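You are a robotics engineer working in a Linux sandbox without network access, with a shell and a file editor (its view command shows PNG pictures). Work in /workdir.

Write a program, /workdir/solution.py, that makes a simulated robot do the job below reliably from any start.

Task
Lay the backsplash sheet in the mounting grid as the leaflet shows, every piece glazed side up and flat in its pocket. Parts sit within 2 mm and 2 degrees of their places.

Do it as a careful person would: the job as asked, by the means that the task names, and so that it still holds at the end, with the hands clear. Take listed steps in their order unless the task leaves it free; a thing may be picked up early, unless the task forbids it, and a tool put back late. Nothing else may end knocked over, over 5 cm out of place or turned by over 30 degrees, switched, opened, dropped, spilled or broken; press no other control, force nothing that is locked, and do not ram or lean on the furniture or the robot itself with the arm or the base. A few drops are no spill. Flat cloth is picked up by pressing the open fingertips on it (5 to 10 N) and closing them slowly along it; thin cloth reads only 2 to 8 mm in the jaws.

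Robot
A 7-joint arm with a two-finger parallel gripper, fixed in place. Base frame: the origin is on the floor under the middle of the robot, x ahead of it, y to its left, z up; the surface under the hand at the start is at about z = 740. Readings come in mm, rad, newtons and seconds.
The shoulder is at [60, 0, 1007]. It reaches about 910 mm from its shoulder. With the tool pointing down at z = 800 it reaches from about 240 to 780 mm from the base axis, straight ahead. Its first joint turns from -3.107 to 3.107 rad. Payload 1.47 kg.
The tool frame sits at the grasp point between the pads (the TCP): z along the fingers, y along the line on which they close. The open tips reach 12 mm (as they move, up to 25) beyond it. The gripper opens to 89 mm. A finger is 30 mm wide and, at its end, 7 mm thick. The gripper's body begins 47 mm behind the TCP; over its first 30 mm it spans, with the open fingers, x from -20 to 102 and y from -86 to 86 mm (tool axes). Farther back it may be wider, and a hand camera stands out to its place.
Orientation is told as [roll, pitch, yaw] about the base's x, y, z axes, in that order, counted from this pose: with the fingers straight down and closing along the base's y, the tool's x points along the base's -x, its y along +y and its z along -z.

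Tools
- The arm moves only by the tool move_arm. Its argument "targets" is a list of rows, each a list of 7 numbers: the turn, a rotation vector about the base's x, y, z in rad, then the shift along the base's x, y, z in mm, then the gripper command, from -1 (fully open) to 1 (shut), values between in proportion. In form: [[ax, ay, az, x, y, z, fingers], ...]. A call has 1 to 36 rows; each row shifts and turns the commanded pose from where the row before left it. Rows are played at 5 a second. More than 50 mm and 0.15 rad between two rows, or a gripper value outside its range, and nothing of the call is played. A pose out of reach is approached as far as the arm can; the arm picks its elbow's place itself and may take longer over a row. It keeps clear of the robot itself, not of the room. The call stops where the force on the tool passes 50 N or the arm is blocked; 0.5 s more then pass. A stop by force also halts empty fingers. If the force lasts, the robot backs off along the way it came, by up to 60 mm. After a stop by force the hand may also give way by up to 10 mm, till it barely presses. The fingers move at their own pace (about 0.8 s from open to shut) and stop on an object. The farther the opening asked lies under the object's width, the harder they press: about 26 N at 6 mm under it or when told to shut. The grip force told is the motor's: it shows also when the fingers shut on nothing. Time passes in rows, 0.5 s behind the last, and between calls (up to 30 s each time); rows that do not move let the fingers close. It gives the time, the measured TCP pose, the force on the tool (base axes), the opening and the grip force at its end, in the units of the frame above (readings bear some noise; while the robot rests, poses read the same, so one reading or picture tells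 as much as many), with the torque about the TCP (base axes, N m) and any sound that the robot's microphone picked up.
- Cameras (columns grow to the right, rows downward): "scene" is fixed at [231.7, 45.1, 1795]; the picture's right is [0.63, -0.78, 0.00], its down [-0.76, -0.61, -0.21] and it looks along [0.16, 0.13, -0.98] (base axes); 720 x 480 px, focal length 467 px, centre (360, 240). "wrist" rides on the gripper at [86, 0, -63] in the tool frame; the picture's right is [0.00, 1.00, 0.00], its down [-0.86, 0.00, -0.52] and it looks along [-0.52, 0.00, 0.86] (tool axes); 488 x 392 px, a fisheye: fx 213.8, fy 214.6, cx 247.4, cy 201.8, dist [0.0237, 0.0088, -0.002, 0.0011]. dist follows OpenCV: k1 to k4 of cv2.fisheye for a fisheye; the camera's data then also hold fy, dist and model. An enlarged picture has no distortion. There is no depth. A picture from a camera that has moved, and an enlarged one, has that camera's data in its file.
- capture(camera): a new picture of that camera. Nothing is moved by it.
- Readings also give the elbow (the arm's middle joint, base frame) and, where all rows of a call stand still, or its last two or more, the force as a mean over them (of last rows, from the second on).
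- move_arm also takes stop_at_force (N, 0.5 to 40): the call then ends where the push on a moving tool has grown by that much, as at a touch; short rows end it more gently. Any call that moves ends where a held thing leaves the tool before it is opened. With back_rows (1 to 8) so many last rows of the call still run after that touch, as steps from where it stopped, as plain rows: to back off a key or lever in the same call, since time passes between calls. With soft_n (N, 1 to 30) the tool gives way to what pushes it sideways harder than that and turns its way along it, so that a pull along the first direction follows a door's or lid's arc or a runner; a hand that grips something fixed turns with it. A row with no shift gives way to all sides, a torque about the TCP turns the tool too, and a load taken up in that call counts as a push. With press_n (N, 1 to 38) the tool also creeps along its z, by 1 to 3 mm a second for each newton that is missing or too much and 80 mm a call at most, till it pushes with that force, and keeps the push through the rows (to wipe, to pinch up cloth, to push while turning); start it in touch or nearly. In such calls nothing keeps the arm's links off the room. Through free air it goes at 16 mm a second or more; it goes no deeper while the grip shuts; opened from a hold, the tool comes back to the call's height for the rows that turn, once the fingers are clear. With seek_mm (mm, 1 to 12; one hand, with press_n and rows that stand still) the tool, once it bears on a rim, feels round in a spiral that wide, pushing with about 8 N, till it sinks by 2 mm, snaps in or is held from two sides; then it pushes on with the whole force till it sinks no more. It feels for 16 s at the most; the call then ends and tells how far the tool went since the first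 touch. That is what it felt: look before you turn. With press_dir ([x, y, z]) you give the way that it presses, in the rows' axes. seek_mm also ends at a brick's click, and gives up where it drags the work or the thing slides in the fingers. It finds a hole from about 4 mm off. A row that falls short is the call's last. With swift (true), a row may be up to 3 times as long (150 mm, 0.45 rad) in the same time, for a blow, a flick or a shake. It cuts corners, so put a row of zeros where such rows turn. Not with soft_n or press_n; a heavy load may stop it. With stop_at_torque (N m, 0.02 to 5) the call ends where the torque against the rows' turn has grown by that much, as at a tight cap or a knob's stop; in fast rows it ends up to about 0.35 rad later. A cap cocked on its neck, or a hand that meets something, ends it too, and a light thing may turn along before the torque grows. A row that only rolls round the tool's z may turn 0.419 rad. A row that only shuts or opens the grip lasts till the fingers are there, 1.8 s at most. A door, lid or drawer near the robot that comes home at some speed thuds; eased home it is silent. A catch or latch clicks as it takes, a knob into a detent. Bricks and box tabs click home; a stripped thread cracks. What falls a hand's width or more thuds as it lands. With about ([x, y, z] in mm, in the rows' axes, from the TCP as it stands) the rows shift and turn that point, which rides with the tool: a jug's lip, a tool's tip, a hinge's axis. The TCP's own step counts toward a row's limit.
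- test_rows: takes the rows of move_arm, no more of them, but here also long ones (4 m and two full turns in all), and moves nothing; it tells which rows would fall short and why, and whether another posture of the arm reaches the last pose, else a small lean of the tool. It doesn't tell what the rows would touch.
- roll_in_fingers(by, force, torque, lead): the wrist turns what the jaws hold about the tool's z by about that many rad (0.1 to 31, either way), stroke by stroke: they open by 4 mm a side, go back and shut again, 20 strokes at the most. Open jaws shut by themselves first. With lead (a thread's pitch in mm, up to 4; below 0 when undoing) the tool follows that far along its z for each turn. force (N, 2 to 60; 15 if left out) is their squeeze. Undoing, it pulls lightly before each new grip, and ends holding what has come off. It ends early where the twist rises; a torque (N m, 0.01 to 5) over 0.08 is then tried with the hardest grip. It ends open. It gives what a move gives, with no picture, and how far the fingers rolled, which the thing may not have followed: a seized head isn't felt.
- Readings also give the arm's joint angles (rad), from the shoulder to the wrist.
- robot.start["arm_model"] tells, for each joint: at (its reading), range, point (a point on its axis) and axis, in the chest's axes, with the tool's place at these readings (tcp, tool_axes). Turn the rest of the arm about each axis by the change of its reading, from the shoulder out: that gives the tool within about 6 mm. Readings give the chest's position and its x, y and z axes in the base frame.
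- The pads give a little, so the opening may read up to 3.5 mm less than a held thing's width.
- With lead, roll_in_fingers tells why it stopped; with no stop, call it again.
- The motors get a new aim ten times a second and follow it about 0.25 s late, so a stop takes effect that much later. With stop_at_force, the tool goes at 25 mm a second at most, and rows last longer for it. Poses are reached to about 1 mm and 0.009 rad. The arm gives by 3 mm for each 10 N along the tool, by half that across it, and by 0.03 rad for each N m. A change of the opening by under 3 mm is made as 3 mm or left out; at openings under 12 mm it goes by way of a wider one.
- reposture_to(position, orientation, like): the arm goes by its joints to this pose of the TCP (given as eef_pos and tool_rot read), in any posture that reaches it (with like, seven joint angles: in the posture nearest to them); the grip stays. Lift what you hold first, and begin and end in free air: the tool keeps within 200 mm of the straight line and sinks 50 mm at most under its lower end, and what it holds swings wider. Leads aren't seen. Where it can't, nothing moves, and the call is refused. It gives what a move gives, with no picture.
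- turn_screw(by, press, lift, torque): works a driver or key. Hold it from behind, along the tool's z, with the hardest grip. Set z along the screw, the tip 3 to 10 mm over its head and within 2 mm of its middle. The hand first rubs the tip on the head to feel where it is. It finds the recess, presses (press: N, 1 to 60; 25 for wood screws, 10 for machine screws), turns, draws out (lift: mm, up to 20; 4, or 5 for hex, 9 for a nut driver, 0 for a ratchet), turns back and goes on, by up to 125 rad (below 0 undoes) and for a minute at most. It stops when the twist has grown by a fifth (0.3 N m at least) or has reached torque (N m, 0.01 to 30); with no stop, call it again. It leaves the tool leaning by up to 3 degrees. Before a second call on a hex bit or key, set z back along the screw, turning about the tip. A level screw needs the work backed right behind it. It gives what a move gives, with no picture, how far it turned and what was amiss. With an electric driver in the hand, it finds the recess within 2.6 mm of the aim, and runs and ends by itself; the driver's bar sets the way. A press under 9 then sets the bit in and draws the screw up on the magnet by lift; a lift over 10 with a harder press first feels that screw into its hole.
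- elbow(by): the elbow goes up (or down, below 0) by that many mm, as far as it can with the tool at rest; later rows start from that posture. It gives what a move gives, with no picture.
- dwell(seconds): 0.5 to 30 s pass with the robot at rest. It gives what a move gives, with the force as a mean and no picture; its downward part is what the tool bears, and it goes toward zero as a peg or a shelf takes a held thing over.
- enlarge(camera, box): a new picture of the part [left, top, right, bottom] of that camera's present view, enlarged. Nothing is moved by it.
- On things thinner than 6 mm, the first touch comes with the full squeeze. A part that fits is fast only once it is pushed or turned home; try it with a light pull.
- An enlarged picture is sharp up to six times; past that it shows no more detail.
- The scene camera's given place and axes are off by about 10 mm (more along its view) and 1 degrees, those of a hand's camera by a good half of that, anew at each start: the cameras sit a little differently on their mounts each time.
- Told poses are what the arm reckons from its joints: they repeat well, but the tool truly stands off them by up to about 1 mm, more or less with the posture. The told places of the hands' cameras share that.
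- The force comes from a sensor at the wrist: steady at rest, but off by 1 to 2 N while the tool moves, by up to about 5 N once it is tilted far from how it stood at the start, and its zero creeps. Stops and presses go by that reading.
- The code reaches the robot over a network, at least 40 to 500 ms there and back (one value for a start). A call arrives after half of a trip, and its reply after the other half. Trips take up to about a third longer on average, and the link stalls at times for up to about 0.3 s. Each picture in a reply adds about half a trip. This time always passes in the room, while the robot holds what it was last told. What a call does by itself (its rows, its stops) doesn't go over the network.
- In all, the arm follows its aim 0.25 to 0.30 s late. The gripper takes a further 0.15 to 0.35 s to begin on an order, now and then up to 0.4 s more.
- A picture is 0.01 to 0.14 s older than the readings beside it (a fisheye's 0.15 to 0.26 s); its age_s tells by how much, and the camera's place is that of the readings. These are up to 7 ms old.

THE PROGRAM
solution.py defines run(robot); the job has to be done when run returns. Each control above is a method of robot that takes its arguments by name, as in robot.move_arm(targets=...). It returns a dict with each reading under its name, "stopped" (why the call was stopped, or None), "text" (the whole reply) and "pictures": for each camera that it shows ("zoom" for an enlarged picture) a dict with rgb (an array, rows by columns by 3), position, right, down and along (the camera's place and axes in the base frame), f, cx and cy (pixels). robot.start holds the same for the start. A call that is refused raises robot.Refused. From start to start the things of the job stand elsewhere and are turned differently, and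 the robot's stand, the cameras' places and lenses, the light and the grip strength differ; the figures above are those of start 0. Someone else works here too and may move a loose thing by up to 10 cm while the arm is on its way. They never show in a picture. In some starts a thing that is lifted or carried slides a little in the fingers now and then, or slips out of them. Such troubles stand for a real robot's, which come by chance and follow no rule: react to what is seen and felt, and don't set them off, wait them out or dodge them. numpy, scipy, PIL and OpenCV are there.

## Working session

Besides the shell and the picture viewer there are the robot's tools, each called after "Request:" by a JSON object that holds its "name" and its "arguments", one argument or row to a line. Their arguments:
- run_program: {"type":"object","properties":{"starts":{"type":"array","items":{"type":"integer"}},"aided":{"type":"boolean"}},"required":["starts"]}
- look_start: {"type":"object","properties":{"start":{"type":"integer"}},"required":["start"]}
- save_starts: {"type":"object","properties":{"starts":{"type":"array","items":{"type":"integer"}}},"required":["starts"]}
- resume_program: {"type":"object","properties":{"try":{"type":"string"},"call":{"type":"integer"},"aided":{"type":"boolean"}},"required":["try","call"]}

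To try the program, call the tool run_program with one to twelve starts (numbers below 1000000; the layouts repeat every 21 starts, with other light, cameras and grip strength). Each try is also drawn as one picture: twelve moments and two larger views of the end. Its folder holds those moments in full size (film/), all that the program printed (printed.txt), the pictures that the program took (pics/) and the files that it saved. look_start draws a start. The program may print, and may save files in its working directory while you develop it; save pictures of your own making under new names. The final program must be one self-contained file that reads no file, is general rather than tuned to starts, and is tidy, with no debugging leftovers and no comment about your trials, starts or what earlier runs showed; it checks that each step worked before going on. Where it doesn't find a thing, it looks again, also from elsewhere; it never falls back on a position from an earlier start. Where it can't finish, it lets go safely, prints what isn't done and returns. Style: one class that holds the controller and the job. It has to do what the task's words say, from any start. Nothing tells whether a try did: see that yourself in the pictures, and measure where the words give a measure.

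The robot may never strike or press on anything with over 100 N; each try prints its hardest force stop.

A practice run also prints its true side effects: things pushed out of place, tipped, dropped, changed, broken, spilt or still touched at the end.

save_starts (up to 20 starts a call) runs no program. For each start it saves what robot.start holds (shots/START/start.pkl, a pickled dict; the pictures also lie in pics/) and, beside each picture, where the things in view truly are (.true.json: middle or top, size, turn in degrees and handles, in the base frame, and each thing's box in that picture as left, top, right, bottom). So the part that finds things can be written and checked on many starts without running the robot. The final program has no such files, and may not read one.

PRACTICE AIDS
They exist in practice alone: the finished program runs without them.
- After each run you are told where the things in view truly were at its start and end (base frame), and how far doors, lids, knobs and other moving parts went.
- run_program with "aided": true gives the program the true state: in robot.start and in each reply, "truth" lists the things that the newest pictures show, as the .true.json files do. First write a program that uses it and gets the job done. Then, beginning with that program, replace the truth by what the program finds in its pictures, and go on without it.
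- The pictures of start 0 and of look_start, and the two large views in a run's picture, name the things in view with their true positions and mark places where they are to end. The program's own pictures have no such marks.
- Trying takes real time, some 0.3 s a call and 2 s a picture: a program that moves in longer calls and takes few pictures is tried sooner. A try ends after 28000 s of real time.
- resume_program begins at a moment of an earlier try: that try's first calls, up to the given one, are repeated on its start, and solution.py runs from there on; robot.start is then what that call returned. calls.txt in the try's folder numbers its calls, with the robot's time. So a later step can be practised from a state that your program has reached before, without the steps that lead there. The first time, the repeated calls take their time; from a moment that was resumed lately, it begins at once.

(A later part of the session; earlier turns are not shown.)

```bash
cd /workdir; ls; wc -l src/*.py; cat src/a_head.py src/b_arm.py
```

```text
__pycache__
build.sh
dev
pics
runs
shots
solution.py
src
start0
tmp
  129 src/a_head.py
  247 src/b_arm.py
  249 src/c_see.py
  204 src/d_find.py
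  199 src/e_plan.py
  521 src/f_job.py
   72 src/z_dev.py
 1621 total
"""Lay a backsplash sheet in its mounting grid, guided by the wrist camera and by touch.

Lengths are in mm, angles in rad, and poses are 4 x 4 matrices in the base frame. A piece's frame
lies at its middle, x along its length and z out of its glazed face. The grid's frame lies at the
middle of the pocket floor, with y pointing away from the counter edge.
"""
from itertools import islice
from types import SimpleNamespace

import cv2
import numpy as np
from scipy.optimize import linprog
from scipy.spatial.transform import Rotation

# The sheet: the pieces' sizes, and the pockets (kind, x, y, turn) step by step as in the leaflet.
SIZES = {"trim": (204, 12, 12), "liner": (204, 16, 16), "teal": (100, 48, 10),
         "cream": (100, 48, 10), "red": (48, 48, 10), "amber": (48, 48, 10),
         "fallen": (204, 16, 16)}     # the liner lying on its side, with its back toward +y
BARS = ("trim", "liner", "fallen")
BLACK = ("liner", "fallen")
BACK_THICKNESS = 3                    # of the pale, unglazed part
MIRRORED_RIMS = {"amber": (0.55, 0.28), "liner": (0.4, 0.28), "fallen": (0.4, 0.28)}  # width, error
ACROSS = np.pi / 2
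STEPS = [[("trim", 0, 118, 0)],
         [("liner", 0, 100, 0)],
         [("teal", 52, 12, 0), ("teal", 0, -40, 0), ("teal", -52, -92, 0)],
         [("cream", -78, -14, ACROSS), ("cream", -26, 38, ACROSS), ("cream", 78, -66, ACROSS)],
         [("red", -78, 64, 0), ("red", 26, 64, 0), ("amber", 78, 64, 0), ("amber", 26, -92, 0)]]
GRID_SIZE = (232, 276, 12)
BOARD_SIZE = (244, 250, 12)
RIB_HEIGHT = 5
OUTER_RIBS = (104, 126, 104, 118)     # from the grid's middle, along +x, +y, -x and -y
LEAFLET_SIZE = (420, 193, 265)
LEAFLET_SLOPE = 0.35                  # how far its face recedes for each mm of height

# The robot.
SHOULDER = np.array([60.0, 0.0, 1007.0])
UPPER_ARM, FOREARM, WRIST_BACK, WRIST_ASIDE = 297.7, 351.2, 247.0, 76.0
FULL_OPENING = 89.2
FINGER_END = 7.0                      # how thick a finger is at its end
JAW_PLAY = 10.0                       # how much wider than a piece the jaws open
PITCHES = [0] + [sign * 0.07 * step for step in range(1, 7) for sign in (1, -1)]
CLEARANCE = 10.0                      # under a piece that is carried
SEATED = 1.3                          # how far a piece may stand proud of its place
HOLDS = [                             # how a held piece may have moved: handicap, reaches, leeway
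    (0.0, (3, 2, 1.2), (1.5, 0.5, 0.2, 0.002, 0.003, 0.006)),       # not at all
    (0.05, (6, 3, 2, 1.2), (0.4, 0.5, 4, 0.002, 0.003, 0.006)),     # slid down
    (0.17, (10, 5, 2, 1.2), (2, 0.5, 4, 0.002, 0.1, 0.006))]        # slid and tipped
TABLE_HEIGHT = 740.0                  # until it has been felt
TOOL_DOWN = np.diag([-1.0, 1.0, -1.0])
X, Y, Z = np.eye(3)
SIDES = (X, Y, -X, -Y)


def unit(v):
    return v / max(np.linalg.norm(v), 1e-9)


def wrap(angle):
    return (angle + np.pi) % (2 * np.pi) - np.pi


def ramp(value, low, high):
    """0 at low, 1 at high and linear between them."""
    return np.clip((value - low) / (high - low), 0, 1)


def turn(vector):
    return Rotation.from_rotvec(vector).as_matrix()


def pose(place=(0, 0, 0), axes=np.eye(3)):
    result = np.eye(4)
    result[:3, :3], result[:3, 3] = axes, place
    return result


def level(x, y, z, yaw=0.0):
    return pose((x, y, z), turn(Z * yaw))


def inverse(frame):
    return np.linalg.inv(frame)


def put(frame, points):
    """Points given in a frame, as seen from outside it."""
    return np.asarray(points, float) @ frame[:3, :3].T + frame[:3, 3]


def offset(start, end):
    """The shift and the rotation vector from one pose to another, in the first one's axes."""
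    change = inverse(start) @ end
    return np.r_[change[:3, 3], Rotation.from_matrix(change[:3, :3]).as_rotvec()]


def nudged(frame, change):
    return frame @ pose(change[:3], turn(change[3:]))


def moved(frame, shift):
    return pose(shift) @ frame


def bearing(point):
    """The direction from the shoulder to a point, seen from above."""
    return np.arctan2(point[1] - SHOULDER[1], point[0] - SHOULDER[0])


def heading(angle):
    return np.array([np.cos(angle), np.sin(angle), 0.0])


def yaw_of(frame):
    return np.arctan2(frame[1, 0], frame[0, 0])


def tilt_of(frame):
    return np.arccos(min(abs(frame[2, 2]), 1.0))


def lattice(xs, ys, zs):
    return np.stack(np.meshgrid(xs, ys, zs, indexing="ij"), -1).reshape(-1, 3).astype(float)


def corners(size):
    return lattice(*[(-side / 2, side / 2) for side in size])


class SheetLayer:
    """Finds the grid and the pieces, and lays the pieces one by one."""

    def __init__(self, robot):
        self.robot = robot
        self.reading = robot.start
        self.aim = self.hand                        # the commanded pose
        self.jaws = self.reading["opening"]         # the commanded opening
        self.mount = np.eye(4)                      # the camera's true pose in its told one
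        self.cast = np.array([0.1, 0.13])           # the tones of a grey thing
        self.table = TABLE_HEIGHT
        self.first_view = self.view_of(robot.start["pictures"]["wrist"])
        self.camera = inverse(self.hand) @ self.first_view.told
        self.grid = None
        self.leaflet, self.boards, self.loose = [], [], []
        self.held = None
        self.centres = [0.0]                        # where between the jaws held pieces were seen
        self.slides = []                            # from where and which way pieces were slid
        self.trail = []
        self.pockets = [SimpleNamespace(kind=kind, place=level(x, y, SIZES[kind][2] / 2, angle),
                                        step=number, filled=False)
                        for number, step in enumerate(STEPS) for kind, x, y, angle in step]

    # ------------------------------------------------------------------ the hand's shape

    @property
    def hand(self):
        """The measured pose of the tool."""
        axes = Rotation.from_euler("xyz", self.reading["tool_rot"]).as_matrix()
        return pose(self.reading["eef_pos"], axes @ TOOL_DOWN)

    @staticmethod
    def tip(opening):
        """How far the fingertips stand beyond the TCP."""
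        return np.sqrt(55 ** 2 - (opening / 2 - 9) ** 2) - 30

    def finger_boxes(self, hand, opening):
        """The pads and the links behind them, as boxes."""
        tip, boxes = self.tip(opening), []
        for side in (-1, 1):
            boxes.append((hand @ pose((0, side * (opening / 2 + 6.5), tip - 20)), (32, 14, 42)))
            boxes.append((hand @ pose((0, side * (opening / 2 + 24), tip - 66)), (42, 46, 64)))
        return boxes

    def finger_points(self, opening):
        """Points on the fingers' ends, in the tool frame."""
        xs, tip, inner = np.linspace(-15, 15, 5), self.tip(opening), opening / 2
        return np.vstack([lattice(xs, (inner + out, -inner - out), [tip - back])
                          for out, back in ((0, 0), (3.5, 0), (FINGER_END, 0), (10, 10), (14, 25))])

    def hand_points(self, opening):
        """Points on the fingers, their links, the camera and the wrist, in the tool frame."""
        links = opening / 2 + 42
        return np.vstack([self.finger_points(opening),
                          lattice((-20, 20), (-links, links), (-40, -80)),
                          lattice((70, 106), (-22, 22), (-44, -88)),
                          lattice((-45, 0, 45), (-45, 0, 45), (-80, -150, -240))])

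    @staticmethod
    def posed(place, facing, lean=np.zeros(3)):
        """A tool pose, from the direction that the camera stands out in and a lean from upright."""
        return pose(place, turn(lean) @ turn(Z * (facing + np.pi)) @ TOOL_DOWN)

    @staticmethod
    def unposed(hand):
        """Place, facing and lean of a tool pose; the facing stays within the wrist's travel."""
        axis = np.cross(-Z, hand[:3, 2])
        lean = unit(axis) * np.arctan2(np.linalg.norm(axis), -hand[2, 2])
        ahead = bearing(hand[:3, 3])
        return np.r_[hand[:3, 3], ahead + wrap(yaw_of(turn(-lean) @ hand[:3, :3]) - ahead), lean]

    def wrist_centre(self, hand):
        """Where the forearm ends for a tool pose, from the shoulder."""
        out, along = heading(bearing(hand[:3, 3])), hand[:3, 2]
        aside = unit(out - along * (out @ along))
        return hand[:3, 3] - WRIST_BACK * along - WRIST_ASIDE * aside - SHOULDER

    def twist(self, hand):
        """How far the last joint is turned from its middle."""
        return bearing(hand[:3, 3]) - self.unposed(hand)[3]

    def within_reach(self, hand, spare=4.0):
        return (np.linalg.norm(self.wrist_centre(hand)) < UPPER_ARM + FOREARM - spare
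                and np.hypot(*hand[:2, 3]) > 260 and abs(self.twist(hand)) < 2.5)

    def clears_leaflet(self, hand, opening, load=np.zeros((0, 3)), margin=4.0):
        """Whether the hand, and points that it carries, stay off the leaflet."""
        points = put(hand, np.vstack([self.hand_points(opening), load]))
        return all((np.abs(put(inverse(frame), points)) - size / 2).max(1).min() > margin
                   for frame, size in self.leaflet)

    # ------------------------------------------------------------------ moving

    def between(self, start, end, stride=45.0):
        """Poses a row apart that lead from one pose to another."""
        first = self.unposed(start)
        change = self.unposed(end) - first
        angle = abs(change[3]) + np.linalg.norm(change[4:])
        count = int(np.ceil(max(np.linalg.norm(change[:3]) / stride, angle / 0.13, 1e-3)))
        states = first + np.outer(np.arange(1, count + 1) / count, change)
        return [self.posed(state[:3], state[3], state[4:]) for state in states]

    def follow(self, *stations, stride=45.0, rest=1, **options):
        """Move through poses, pausing at each; returns whether the last one was reached."""
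        path = [self.aim]
        for number, station in enumerate(stations, 1):
            path += self.between(path[-1], station, stride)
            path += [station] * (rest if number == len(stations) else 1)
        grip = float(np.clip(1 - 2 * self.jaws / FULL_OPENING, -1, 1))
        for first in range(0, len(path) - 1, 36):
            part = path[first:first + 37]
            rows = [[*Rotation.from_matrix(b[:3, :3] @ a[:3, :3].T).as_rotvec().tolist(),
                     *(b[:3, 3] - a[:3, 3]).tolist(), grip] for a, b in zip(part, part[1:])]
            self.reading = self.robot.move_arm(targets=rows, **options)
            if self.reading["stopped"] or "out of reach" in self.reading["text"]:
                self.aim = self.hand
                if self.held and "left the tool" in self.reading["text"]:
                    raise RuntimeError(f"the {self.held.kind} piece has slipped out")
                return False
            self.aim = self.hand if "press_n" in options else part[-1]
        return True

    def go(self, *stations, **options):
        """Move where nothing should be met."""
        if not self.follow(*stations, **options):
            raise RuntimeError(self.reading["stopped"] or "a pose was out of reach")

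    def set_jaws(self, opening):
        self.jaws = opening
        self.go(self.aim)

    def reposture(self, hand):
        """Go to a pose by the joints, into the posture with the elbow up and straight behind it."""
        wrist, ahead = self.wrist_centre(hand), bearing(hand[:3, 3])
        span = min(np.linalg.norm(wrist), UPPER_ARM + FOREARM - 1)
        elbow = np.arccos((UPPER_ARM ** 2 + FOREARM ** 2 - span ** 2) / (2 * UPPER_ARM * FOREARM))
        rise = np.arccos((UPPER_ARM ** 2 + span ** 2 - FOREARM ** 2) / (2 * UPPER_ARM * span))
        second = np.arctan2(np.hypot(*wrist[:2]), wrist[2]) - rise - 0.177
        fourth = np.pi + 0.4 - elbow
        sixth = np.pi - second - fourth - np.arcsin(heading(ahead) @ hand[:3, 2])
        self.reading = self.robot.reposture_to(
            position=hand[:3, 3].tolist(),
            orientation=Rotation.from_matrix(hand[:3, :3] @ TOOL_DOWN).as_euler("xyz").tolist(),
            like=np.array([ahead, second, 0, fourth, 0, sixth, self.twist(hand)]).tolist())
        self.aim = self.hand if self.reading["stopped"] else hand

    def load(self):
        """Points on the held piece, in the tool frame."""
        if self.held is None:
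            return np.zeros((0, 3))
        return put(self.held.in_hand, self.footprint(self.held.kind, 25))

    def lifted(self, hand, height):
        """The pose raised until the fingers and their load are at a height; drawn in if need be."""
        lowest = put(hand, np.vstack([self.finger_points(self.jaws), self.load()]))[:, 2].min()
        hand = moved(hand, Z * max(height - lowest, 0))
        inward = -heading(bearing(hand[:3, 3]))
        for _ in range(20):
            if np.linalg.norm(self.wrist_centre(hand)) > UPPER_ARM + FOREARM - 2:
                hand = moved(hand, inward * 4)
        return hand

    def travel(self, goal, **options):
        """Go over everything that lies on the table and round the leaflet to a pose."""
        load, stride = self.load(), 30.0 if self.held else 45.0
        if self.held:
            swept = [put(hand, load) for hand in [self.aim] + self.between(self.aim, goal, 15.0)]
            height = self.ground(np.vstack(swept), self.boxes(), 30).max() + CLEARANCE
        else:
            height = self.table + 55
        start, end = self.lifted(self.aim, height), self.lifted(goal, height)
        middle = (self.unposed(start) + self.unposed(end)) / 2
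        middle = self.posed(middle[:3], middle[3], middle[4:])
        inward = -heading(bearing(middle[:3, 3]))
        routes = [[start, end]]
        routes += [[start, moved(middle, inward * way), end] for way in (40, -40, 80, -80)]
        routes += [[start, moved(start, inward * way), moved(end, inward * way), end]
                   for way in (40, 80, 130)]
        for route in routes:
            route = [self.lifted(hand, height) for hand in route]
            path = [hand for a, b in zip(route, route[1:]) for hand in self.between(a, b, stride)]
            if all(np.hypot(*hand[:2, 3]) > 250 and self.clears_leaflet(hand, self.jaws, load, 2.0)
                   for hand in path):
                break
        else:
            raise RuntimeError("no way round the leaflet")
        stations = route + [goal]
        distinct = [b for a, b in zip([self.aim] + stations, stations)
                    if np.abs(a - b).max() > 1e-3]
        self.go(*(distinct or [goal]), stride=stride, **options)

    def settle(self, goal, tolerances):
        """Come down on a pose, again with a corrected aim until the joints stick close to it.

        Returns False if something is in the way.
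        """
        aim = goal
        for _ in range(5):
            met = not self.follow(aim @ pose(-Z * 6), aim, stride=6.0, stop_at_force=5)
            miss = offset(self.hand, goal)
            self.trail.append(miss)
            if met and miss[2] > 1:
                return False
            if np.all(np.abs(miss) < tolerances):
                break
            aim = nudged(aim, miss * 0.8)
        return True

    def touch(self, distance, force=2.0):
        """Move straight down until something is felt; returns whether it was."""
        return not self.follow(moved(self.aim, -Z * distance), stride=1.0, rest=0,
                               stop_at_force=force)

    def capture(self):
        """A wide picture of what lies round the hand and its load."""
        view = self.view_of(self.robot.capture(camera="wrist")["pictures"]["wrist"])
        if self.held:
            view.blockers.append((self.hand @ self.held.in_hand, np.add(SIZES[self.held.kind], 4)))
        return view

    def close_up(self, points):
        """An enlarged picture that takes in some points."""
        wide = SimpleNamespace(told=self.hand @ self.camera, lens=self.first_view.lens)
        pixels, size = self.project(wide, points), self.first_view.rgb.shape[1::-1]
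        low = np.clip(pixels.min(0), 0, np.subtract(size, 40))
        high = np.clip(pixels.max(0), low + 40, size)
        reply = self.robot.enlarge(camera="wrist", box=[int(v) for v in (*low, *high)])
        return self.view_of(reply["pictures"]["zoom"])

    def viewpoint(self, points, height, facing=None, aside=0.0):
        """A tool pose from which the camera looks down on some points from a height."""
        middle = points.mean(0)
        ahead = bearing(middle)
        facings = [ahead + angle for angle in (0, 0.8, -0.8, 1.6, -1.6)]
        for back in (0, 30, 60, 100, 150):
            for angle in ([] if facing is None else [facing]) + facings:
                for lean in (0.0, 0.1, 0.2, 0.3):
                    hand = self.posed(np.zeros(3), angle, lean * heading(ahead - np.pi / 2))
                    behind = max(0, ((points - middle) @ heading(angle)).max() - 0.25 * height)
                    eye = (middle + Z * height + behind * heading(angle) - back * heading(ahead)
                           + aside * heading(angle + np.pi / 2))
                    hand = moved(hand, eye - put(hand, self.camera[:3, 3]))
                    if self.within_reach(hand) and self.clears_leaflet(hand, self.jaws,
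                                                                       self.load(), 8.0):
                        return hand
        raise RuntimeError("no place to look from")
```

```bash
cd /workdir; cat src/c_see.py src/d_find.py
```

```text
    # ------------------------------------------------------------------ pictures

    def view_of(self, picture):
        """A picture with the camera's told pose and with what hides things in it."""
        u, _, v = np.linalg.svd(np.transpose([picture[k] for k in ("right", "down", "along")]))
        return SimpleNamespace(rgb=np.float32(picture["rgb"]), lens=picture,
                               told=pose(picture["position"], u @ v), hand=self.hand,
                               blockers=self.finger_boxes(self.hand, self.reading["opening"]))

    def project(self, view, points):
        """Pixels of points in the base frame."""
        q = put(inverse(view.told @ self.mount), points)
        lens = view.lens
        if "dist" in lens:
            radius = np.hypot(q[..., 0], q[..., 1]) + 1e-9
            angle = np.arctan2(radius, q[..., 2])
            scale = angle * np.polyval([*lens["dist"][::-1], 1], angle ** 2) / radius
        else:
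            scale = 1 / np.maximum(q[..., 2], 1e-3)
        return np.stack([lens["f"] * q[..., 0] * scale + lens["cx"] - 0.5,
                         lens.get("fy", lens["f"]) * q[..., 1] * scale + lens["cy"] - 0.5], -1)

    def eye(self, view):
        return (view.told @ self.mount)[:3, 3]

    def sample(self, view, points):
        """Colours at an array of points."""
        pixels = np.float32(self.project(view, points))
        rows = pixels.reshape(len(pixels), -1, 2)
        colours = cv2.remap(view.rgb, rows, None, cv2.INTER_LINEAR)
        return colours.reshape(*pixels.shape[:-1], 3)

    def visible(self, view, points, blockers=()):
        """Which points lie in the picture with no finger or other box in front of them."""
        pixels = self.project(view, points)
        seen = np.all((pixels > 3) & (pixels < np.array(view.rgb.shape[1::-1]) - 4), -1)
        if "dist" in view.lens:
            seen &= np.linalg.norm(pixels - (view.lens["cx"], view.lens["cy"]), axis=-1) < 228
        rays = points - self.eye(view)
        seen &= rays @ view.hand[:3, 2] > 0.33 * np.linalg.norm(rays, axis=-1)
        for frame, size in (*view.blockers, *blockers):
            start = put(inverse(frame), self.eye(view))
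            way = rays @ frame[:3, :3] + 1e-9
            middle, half = -start / way, np.abs(np.divide(size, 2) / way)
            enter, leave = (middle - half).max(-1), (middle + half).min(-1)
            seen &= (enter > leave) | (enter > 1) | (leave < 0)
        return seen

    def tones(self, rgb):
        """Redness, yellowness and lightness, freed of the colour cast and of the exposure curve."""
        red, green, blue = np.moveaxis(np.log((rgb + 8) / (300 - rgb)), -1, 0)
        return red - green - self.cast[0], green - blue - self.cast[1], (red + green + blue) / 3

    def likeness(self, kind, rgb, grey):
        """How much colours look like a material, 0 to 1; grey is the table's lightness."""
        red, yellow, light = self.tones(rgb)
        light = light - grey
        if kind == "teal":
            return ramp(red, -0.14, -0.32)
        if kind == "red":
            return ramp(red - yellow, 0.3, 0.6)
        if kind == "amber":
            return ramp(yellow, 0.95, 1.3) * ramp(yellow - red, 0.4, 0.7)
        if kind == "trim":
            return ramp(yellow, 0.8, 1.1) * ramp(yellow - red, 0.3, 0.55)
        if kind in BLACK:
            return ramp(light, -0.3, -1.1) * ramp(np.abs(red), 0.55, 0.3)
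        if kind == "cream":
            tinted = np.maximum(ramp(yellow, 0.12, 0.24), ramp(light, 1.6, 2.2))
            return (tinted * ramp(light, 0.4, 1.0) * ramp(yellow + red - 0.1 * light, 0.85, 0.6)
                    * ramp(red, -0.3, -0.18))
        return (ramp(yellow, 0.33, 0.52) * ramp(yellow, 1.05, 0.85) * ramp(red, 0.8, 0.6)
                * ramp(red, 0.05, 0.18) * ramp(light, -1.0, -0.5))

    # ------------------------------------------------------------------ fitting edges

    def trace(self, view, frame, edge, reach, likeness, blockers):
        """Find a straight edge within reach of where a pose puts it.

        Returns how many of its points should show and, for each that does, a row of the point (own
        frame), its plane of sight's outward normal (camera frame), the radius and the uncertainty.
        """
        nothing = np.zeros((0, 8))
        if edge.side < 0 and reach >= 10:
            return 0, nothing
        eye, axes = self.eye(view), frame[:3, :3]
        normals = [unit(np.cross(put(frame, p) - eye, axes @ edge.along)) for p in edge.section]
        normal = normals[0] * np.sign(normals[0] @ axes @ edge.outward or 1.0)
        standing = [edge.side * normal @ (axes @ p) for p in edge.section]
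        middle, side_face = edge.section[np.argmax(standing)], max(standing) - standing[0]
        spots = np.linspace(-0.5, 0.5, int(np.clip(edge.length / 4, 6, 36)))
        local = middle + np.outer(spots * edge.length, edge.along)
        points = put(frame, local) + edge.radius * normal
        seen = self.visible(view, points + normal, blockers) & self.visible(view, points, blockers)
        if seen.sum() < 4:
            return 0, nothing
        spots, local, points = spots[seen], local[seen], points[seen]
        pixel = 1 / np.linalg.norm(self.project(view, points + normal)
                                   - self.project(view, points), axis=1)

        step = max(np.median(pixel) / 2, reach / 16)
        steps, window = int(np.ceil(reach / step)), max(3, int(0.3 * min(reach, 8) / step))
        shifts = np.arange(-steps - window - 3, steps + window + 4) * step
        spread = np.linspace(-0.4, 0.4, 5) * min(edge.length / 6, 4)
        strip = self.sample(view, points[:, None, None] + shifts[:, None, None] * normal
                            + spread[:, None] * (axes @ edge.along)).mean(2)
        like = likeness(strip)
        fall = np.r_[np.ones(window), 0, -np.ones(window)][None] / window
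        change = np.linalg.norm(np.gradient(np.log(strip + 20), axis=1), axis=2)
        evidence = cv2.filter2D(np.float32(like), -1, fall) + 0.5 * change / (change + 0.1)

        ends = np.arange(-steps, steps + 1)
        share = ramp(spots, spots[0], spots[-1])
        lines = np.rint(ends[:, None, None] * (1 - share) + ends[:, None] * share)
        lines = lines.astype(int).reshape(-1, len(spots)) + len(shifts) // 2
        rows = np.arange(len(spots))
        support = evidence[rows, lines].mean(1)
        if support.max() < 0.25:
            return len(spots), nothing

        near = strip[rows[:, None], lines[support.argmax()][:, None] + np.arange(-4, 5)]
        contrast = near[:, -2:].mean(1) - near[:, :2].mean(1)
        slope = np.maximum(np.einsum("ijk,ik->ij", np.diff(near, axis=1), contrast), 0) ** 2 + 1e-9
        found = shifts[lines[support.argmax()]] + step * (slope @ np.arange(-3.5, 4)) / slope.sum(1)
        sharp = np.linalg.norm(contrast, axis=1) > 10
        planes = np.cross(points + found[:, None] * normal - eye, axes @ edge.along)
        planes *= (np.sign(planes @ normal) / np.linalg.norm(planes, axis=1))[:, None]
        error = edge.error + edge.mirror * side_face + 0.2 * np.maximum(pixel, step)
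        return len(spots), np.c_[local, planes @ (view.told @ self.mount)[:3, :3],
                                 np.full(len(local), edge.radius), error][sharp]

    def solve(self, marks, frame, prior, leeway, mount_leeway=None):
        """The pose (and the camera's mount, given leeway) that best fits traced edges.

        Also returns, for each edge, how many of its points agree with that pose.
        """
        leeway = np.r_[leeway, mount_leeway or [1e-6] * 6]
        for softness in (12, 8, 5, 3, 2, 2):
            slopes, misses, agreeing = [], [], []
            for view, rows in marks:
                seen_from = inverse(view.told @ self.mount) @ frame
                local, plane, radius, error = rows[:, :3], rows[:, 3:6], rows[:, 6], rows[:, 7]
                q, own = put(seen_from, local), plane @ seen_from[:3, :3]
                miss = (np.sum(plane * q, 1) + radius) / error
                weight = np.sqrt(3 / max(len(rows), 6)) / (1 + (miss / softness) ** 2)
                slope = np.c_[own, np.cross(local, own), -plane, -np.cross(q, plane)]
                slopes.append(slope * (weight / error)[:, None] * leeway)
                misses.append(miss * weight)
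                agreeing.append(np.sum(np.abs(miss) < 3.5))
            drift = np.r_[offset(prior, frame), offset(np.eye(4), self.mount)] / leeway
            if mount_leeway is None:
                drift[6:] = 0
            change = np.linalg.lstsq(np.vstack([*slopes, np.eye(12)]),
                                     -np.concatenate([*misses, drift]), rcond=None)[0] * leeway
            frame = nudged(frame, change[:6])
            if mount_leeway:
                self.mount = nudged(self.mount, change[6:])
        return frame, np.array(agreeing)

    def fit(self, views, frame, edges, reaches, likeness, leeway, blockers=(), mount_leeway=None):
        """Fit a pose to edges in pictures, coarse to fine.

        Also returns how many points bear it out and how many should, by picture and edge.
        """
        prior = frame
        for reach in reaches:
            marks, expected = [], []
            for view in views:
                measure = likeness(view, frame)
                for edge in edges:
                    count, rows = self.trace(view, frame, edge, reach, measure, blockers)
                    marks.append((view, rows))
                    expected.append(count)
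            frame, agreeing = self.solve(marks, frame, prior, leeway, mount_leeway)
        self.marks = marks
        return frame, agreeing.reshape(len(views), -1), np.reshape(expected, (len(views), -1))

    @staticmethod
    def edge(outward, length, section, radius=0.0, side=1, error=0.08, mirror=0.0):
        """An edge facing outward.

        Of the points in its cross-section (distance out, height), the one that stands out most in
        the picture (least, with side -1) is the one that shows. A side face that mirrors its
        surroundings adds a share of its apparent width to the error.
        """
        return SimpleNamespace(outward=outward, along=np.cross(Z, outward), length=length,
                               section=[outward * out + Z * up for out, up in section],
                               radius=radius, side=side, error=error, mirror=mirror)

    def fit_grid(self, views, frame, reaches, leeway=(20, 20, 1e-3, 1e-5, 1e-5, 0.1), **more):
        """Fit the grid by the inner and outer edges of its wooden rim.

        Also returns the least share of agreeing points: along x, along y, in the last picture.
        """
        edges = []
        for i, out in enumerate(SIDES):
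            half, length, rib = GRID_SIZE[i % 2] / 2, GRID_SIZE[1 - i % 2], OUTER_RIBS[i]
            edges.append(self.edge(out, length - 12, [(half, 0)]))
            section = [(-rib - 1.5, 0), (-rib - 1.5, RIB_HEIGHT - 1), (-rib - 0.5, RIB_HEIGHT)]
            edges.append(self.edge(-out, length - 48, section, side=-1, error=0.7))
        frame, agreeing, expected = self.fit(views, frame, edges, reaches, self.wood_measure,
                                             leeway, **more)
        lengthwise = np.array([edge.along[0] != 0 for edge in edges])
        return frame, min(agreeing[part].sum() / max(expected[part].sum(), 1)
                          for part in (np.s_[:, lengthwise], np.s_[:, ~lengthwise], -1))

    def fit_piece(self, views, kind, frame, reaches, leeway, blockers=()):
        """Fit a piece by the outline of its glaze, a box with rounded edges.

        Also returns the mean share of agreeing points on an edge, in all pictures or in the last.
        """
        size = SIZES[kind]
        radius, back = (0.4, 0) if kind == "trim" else (1.3, BACK_THICKNESS)
        inset, error = MIRRORED_RIMS.get(kind, (0, 0.15))
        top, bottom = size[2] / 2 - radius, back + radius - size[2] / 2
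        sections = [[(size[i % 2] / 2 - radius, up) for up in (top, bottom)] for i in range(4)]
        if kind == "fallen":
            sections[1] = [(size[1] / 2 - back - radius, top)]
        edges = [self.edge(out, size[1 - i % 2] - 5, sections[i], radius - inset, error=error,
                           mirror=0.3) for i, out in enumerate(SIDES)]
        frame, agreeing, expected = self.fit(
            views, frame, edges, reaches, lambda view, at: self.glaze_measure(view, kind, at),
            leeway, blockers)
        shares, shown = agreeing / np.maximum(expected, 1), expected > 0
        return frame, min(shares[part].sum() / max(shown[part].sum(), 1) for part in (..., -1))

    def shows_back(self, views, frame):
        """Whether the pale, reddish back of a fallen liner shows along its upper edge."""
        length, width, height = SIZES["fallen"]
        view = min(views, key=lambda view: self.eye(view) @ frame[:3, 1])
        ys = width / 2 + np.array([-0.65, -0.35, 0.5, 0.9]) * BACK_THICKNESS
        points = put(frame, lattice(np.linspace(-0.45, 0.45, 30) * length, ys, [height / 2]))
        red, yellow, light = self.tones(self.sample(view, points).reshape(30, 2, 2, 3).mean(2))
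        stripe, beyond = (light / 2 + red - yellow).T
        self.debug = np.median(red[:, 0]), np.median((red - yellow)[:, 0]), np.median(stripe - beyond)
        return (np.median(red[:, 0]) > 0.18 and np.median(red[:, 0] - yellow[:, 0]) > -0.12
                and np.median(stripe - beyond) > 0.15)

    def glaze_measure(self, view, kind, frame):
        """How much colours look like a piece's glaze, in the light that falls on it."""
        light = np.median(self.tones(self.sample(view, self.face_points(kind, frame)))[2])
        return lambda rgb: self.likeness(kind, rgb, light + (1.3 if kind in BLACK else -1.7))

    @staticmethod
    def face_points(kind, frame):
        length, width, height = SIZES[kind]
        return put(frame, lattice(np.linspace(-0.4, 0.4, 9) * length,
                                  np.linspace(-0.25, 0.25, 3) * width, [height / 2]))

    # ------------------------------------------------------------------ finding things

    def chart(self, views, frame, xs, ys, blockers=()):
        """A map of a level plane, each cell taken from the nearest picture that shows it."""
        points = put(frame, lattice(xs, ys, [0])).reshape(len(xs), len(ys), 3)
        rgb, grey = np.zeros(points.shape, np.float32), np.zeros(points.shape[:2], np.float32)
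        nearest = np.full(points.shape[:2], np.inf)
        for view in views:
            colours, seen = self.sample(view, points), self.visible(view, points, blockers)
            red, yellow, light = self.tones(colours)
            table = seen & (np.abs(red) < 0.12) & (np.abs(yellow) < 0.12)
            distance = np.linalg.norm(points - self.eye(view), axis=-1)
            use = seen & (distance < nearest)
            rgb[use], nearest[use] = colours[use], distance[use]
            grey[use] = np.percentile(light[table], 40) if table.any() else -1.0
        return SimpleNamespace(rgb=rgb, grey=grey, seen=np.isfinite(nearest), points=points,
                               frame=frame, cell=xs[1] - xs[0])

    def field(self, chart, kind):
        return np.float32(self.likeness(kind, chart.rgb, chart.grey) * chart.seen)

    @staticmethod
    def band(field, angle, cell, bands):
        """A map scored against a turned template.

        Bands are rectangles (length, width, shift along y, weight); each counts with the mean
        of the field over what the ones before it leave free.
        """
        half = int(max(np.hypot(b[0] / 2, b[1] / 2 + abs(b[2])) for b in bands) / cell) + 2
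        xs, ys = np.mgrid[-half:half + 1, -half:half + 1] * cell
        u, v = xs * np.cos(angle) + ys * np.sin(angle), ys * np.cos(angle) - xs * np.sin(angle)
        kernel, taken = 0, 0
        for length, width, shift, weight in bands:
            inside = np.minimum(length / 2 - np.abs(u), width / 2 - np.abs(v - shift))
            share = np.clip(ramp(inside, -cell / 2, cell / 2) - taken, 0, 1)
            kernel, taken = kernel + weight * share / share.sum(), taken + share
        return cv2.filter2D(field, -1, np.float32(kernel), borderType=cv2.BORDER_CONSTANT)

    def match(self, chart, field, bands, turns, count=1):
        """The best (score, pose) pairs for a template in a map."""
        scores = [self.band(field, angle, chart.cell, bands) for angle in turns]
        best, which = np.max(scores, 0), np.argmax(scores, 0)
        found = []
        for _ in range(count):
            cell = np.unravel_index(best.argmax(), best.shape)
            frame = level(*chart.points[cell], yaw_of(chart.frame) + turns[which[cell]])
            found.append((float(best[cell]), frame))
            best[np.linalg.norm(chart.points - chart.points[cell], axis=-1) < bands[0][1]] = -1
        return found

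    def spot_grid(self, view):
        """The grid's rough pose from its narrow wooden rim, or None if the picture doesn't show it."""
        span = np.arange(-600, 600, 4.0)
        chart = self.chart([view], level(*self.eye(view)[:2], self.table + 12), span, span)
        strips = cv2.morphologyEx(self.field(chart, "wood"), cv2.MORPH_TOPHAT, np.ones((7, 7)))
        bands = [(196, 232, 4, -0.5), (212, 248, 4, 0), (*GRID_SIZE[:2], 0, 1), (246, 290, 0, 0),
                 (266, 310, 0, -0.5)]
        score, frame = self.match(chart, cv2.dilate(strips, np.ones((3, 3))), bands,
                                  np.radians(np.arange(0, 360, 3)))[0]
        self.debug = score
        if (frame[:3, 3] - SHOULDER) @ frame[:3, 1] < 0:
            frame = frame @ level(0, 0, 0, np.pi)
        return frame if score > 0.45 else None

    def bench_chart(self, views, height, cell, blockers=()):
        """A map of the work area about the grid, at a height over the table."""
        frame = self.grid @ pose(Z * (height - GRID_SIZE[2]))
        return self.chart(views, frame, np.arange(-580, 580, cell), np.arange(-280, 400, cell),
                          blockers)

    def find_leaflet(self, views):
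        """The standing leaflet as a list of one leaning box, from its pale lower edge."""
        chart = self.bench_chart(views, 0, 4.0)
        red, yellow, light = self.tones(chart.rgb)
        pale = ramp(light - chart.grey, 0.3, 0.7) * ramp(red + yellow, 0.7, 0.5)
        bands = [(LEAFLET_SIZE[0], 12, 6, 1), (LEAFLET_SIZE[0] + 30, 28, -2, -1)]
        score, foot = self.match(chart, np.float32(pale * chart.seen), bands,
                                 np.radians(np.arange(-45, 46, 1.5)))[0]
        self.debug = score
        size = np.add(LEAFLET_SIZE, (20, 0, 30))
        frame = foot @ pose(axes=turn(-X * np.arctan(LEAFLET_SLOPE))) @ pose(size * (0, 0.5, 0.47))
        return [(frame, size)] if score > 0.68 else []

    def find_boards(self, views):
        """The boards that the pieces are laid out on, as boxes."""
        chart = self.bench_chart(views, BOARD_SIZE[2], 4.0, self.leaflet + self.grid_boxes())
        length, width, height = BOARD_SIZE
        bands = [(length - 24, width - 24, 0, 0.3), (length, width, 0, 0.7),
                 (length + 20, width + 20, 0, -1)]
        edges = [self.edge(out, BOARD_SIZE[1 - i % 2] - 10, [(BOARD_SIZE[i % 2] / 2, height / 2)])
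                 for i, out in enumerate(SIDES)]
        boards = []
        self.debug = []
        for score, frame in self.match(chart, self.field(chart, "wood"), bands,
                                       np.radians(np.arange(-45, 45, 2)), 2):
            self.debug.append(score)
            if score > 0.35:
                frame = self.fit([self.nearest_view(views, frame)], frame @ pose(-Z * height / 2),
                                 edges, (7, 3), self.wood_measure, (5, 5, *[1e-5] * 3, 0.04))[0]
                boards.append((frame, BOARD_SIZE))
        return boards

    @staticmethod
    def covers(kind, frame, points, margin):
        """Which points lie within a piece's outline, or within a margin of it."""
        local = np.abs(put(inverse(frame), points)[..., :2])
        return np.all(local < np.divide(SIZES[kind][:2], 2) + margin, -1)

    def pocket_at(self, kind, frame, margin):
        """The pocket of any kind whose outline a piece has, give or take a margin; or None."""
        for pocket in self.pockets:
            if SIZES[pocket.kind] == SIZES[kind] and self.covers(
                    kind, self.grid @ pocket.place, self.outline(kind, frame, 0), margin).all():
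                return pocket
        return None

    @staticmethod
    def outline_scores(size, colour, ends, sides, clutter):
        """Scores of an unturned rectangle in 2 mm maps: coloured, smooth and edged all round."""
        def mean(layer, length, width):
            return cv2.blur(layer, (int(max(width, 0) / 4) * 2 + 1, int(length / 4) * 2 + 1))

        length, width, _ = size
        scores = mean(colour, length - 6, width - 6) * (1 - 2 * mean(clutter, length - 12, width - 12))
        for sign in (1, -1):
            scores *= 0.4 + 0.6 * np.roll(mean(ends, 0, width - 6), sign * length // 4, 0)
            scores *= 0.4 + 0.6 * np.roll(mean(sides, length - 6, 0), sign * width // 4, 1)
        return cv2.GaussianBlur(scores, (3, 3), 0)

    def spot_pieces(self, view, kinds):
        """Places in a picture with a piece's colour and outline, as (score, kind, pose)."""
        span, found = np.arange(-340, 341, 2.0), []
        frame = level(*self.eye(view)[:2], self.table + BOARD_SIZE[2] + 10)
        chart = self.chart([view], frame, span, span, self.leaflet)
        colours = {kind: self.field(chart, kind) for kind in kinds}
        for pocket in self.pockets:
            if pocket.filled and pocket.kind in kinds:
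                laid = self.covers(pocket.kind, self.grid @ pocket.place, chart.points, 3)
                colours[pocket.kind][laid] *= 0.6
        layers = [cv2.GaussianBlur(np.log(chart.rgb + 30), (0, 0), 0.6),
                  cv2.erode(np.float32(chart.seen), np.ones((5, 5))), *colours.values()]
        for degrees in range(0, 180, 3):
            spin = cv2.getRotationMatrix2D((len(span) // 2,) * 2, -degrees, 1)
            shades, seen, *turned = (cv2.warpAffine(layer, spin, chart.seen.shape)
                                     for layer in layers)
            slopes = [np.sqrt(cv2.transform(slope ** 2, np.ones((1, 3)))) * seen
                      for slope in np.gradient(shades, axis=(0, 1))]
            edges = [cv2.dilate(ramp(a - b, 0.02, 0.12), np.ones((3, 3)))
                     for a, b in (slopes, slopes[::-1])]
            clutter = ramp(np.maximum(*slopes), 0.1, 0.3)
            for kind, colour in zip(colours, turned):
                scores = self.outline_scores(SIZES[kind], colour, *edges, clutter)
                peaks = (scores > 0.12) & (scores == cv2.dilate(scores, np.ones((9, 9))))
                found += [(scores[i, j] * (1 - np.hypot(span[i], span[j]) / 2000), kind,
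                           frame @ level(0, 0, 0, np.radians(degrees)) @ level(span[i], span[j], -5))
                          for i, j in np.argwhere(peaks)]
        return found

    def find_pieces(self, views):
        """The pieces that are still to be laid, with rough poses, the most distinct first."""
        wanted, found = [pocket.kind for pocket in self.pockets if not pocket.filled], []
        for view in views:
            for score, kind, frame in self.spot_pieces(view, set(wanted)):
                pocket = self.pocket_at(kind, frame, 9)
                if pocket is None or not (pocket.filled and pocket.kind == kind):
                    found.append(SimpleNamespace(kind=kind, frame=frame,
                                                 score=score / 2 if pocket else score))
        pieces = []
        self.debug = {kind: [] for kind in wanted}
        for piece in sorted(found, key=lambda piece: -piece.score):
            if not any(self.covers(p.kind, p.frame, piece.frame[:3, 3], 3) for p in pieces):
                if len(self.debug[piece.kind]) < 5: self.debug[piece.kind].append((piece.score, piece.frame))
                if piece.kind in wanted:
                    wanted.remove(piece.kind)
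                    pieces.append(piece)
        return pieces

    def nearest_view(self, views, frame):
        return min(views, key=lambda view: np.linalg.norm(self.eye(view) - frame[:3, 3]))

    def wood_measure(self, view, frame):
        rim = put(frame, lattice((-111, 111), np.linspace(-120, 120, 16), [0]))
        light = self.tones(self.sample(view, rim))[2][self.visible(view, rim)]
        grey = np.median(light) - 0.8 if len(light) else -1.0
        return lambda rgb: self.likeness("wood", rgb, grey)

    def grid_boxes(self):
        """The grid's base, and its ribs taken as one block."""
        right, far, left, near = np.add(OUTER_RIBS, 1.5)
        ribs = pose(((right - left) / 2, (far - near) / 2, RIB_HEIGHT / 2))
        return [(self.grid @ pose(-Z * GRID_SIZE[2] / 2), GRID_SIZE),
                (self.grid @ ribs, (right + left, far + near, RIB_HEIGHT))]

    def measure_cast(self, view):
        """Take the colour cast from the grey table round the grid."""
        span = np.arange(-300, 300, 5.0)
        chart = self.chart([view], level(*self.eye(view)[:2], self.table), span, span)
        tones = np.stack(self.tones(chart.rgb[chart.seen])[:2], -1)
        cast = np.zeros(2)
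        for limit in (0.2, 0.12, 0.08):
            grey = np.abs(tones - cast).max(1) < limit
            cast = np.median(tones[grey], 0) if grey.any() else cast
        self.cast = self.cast + cast
```

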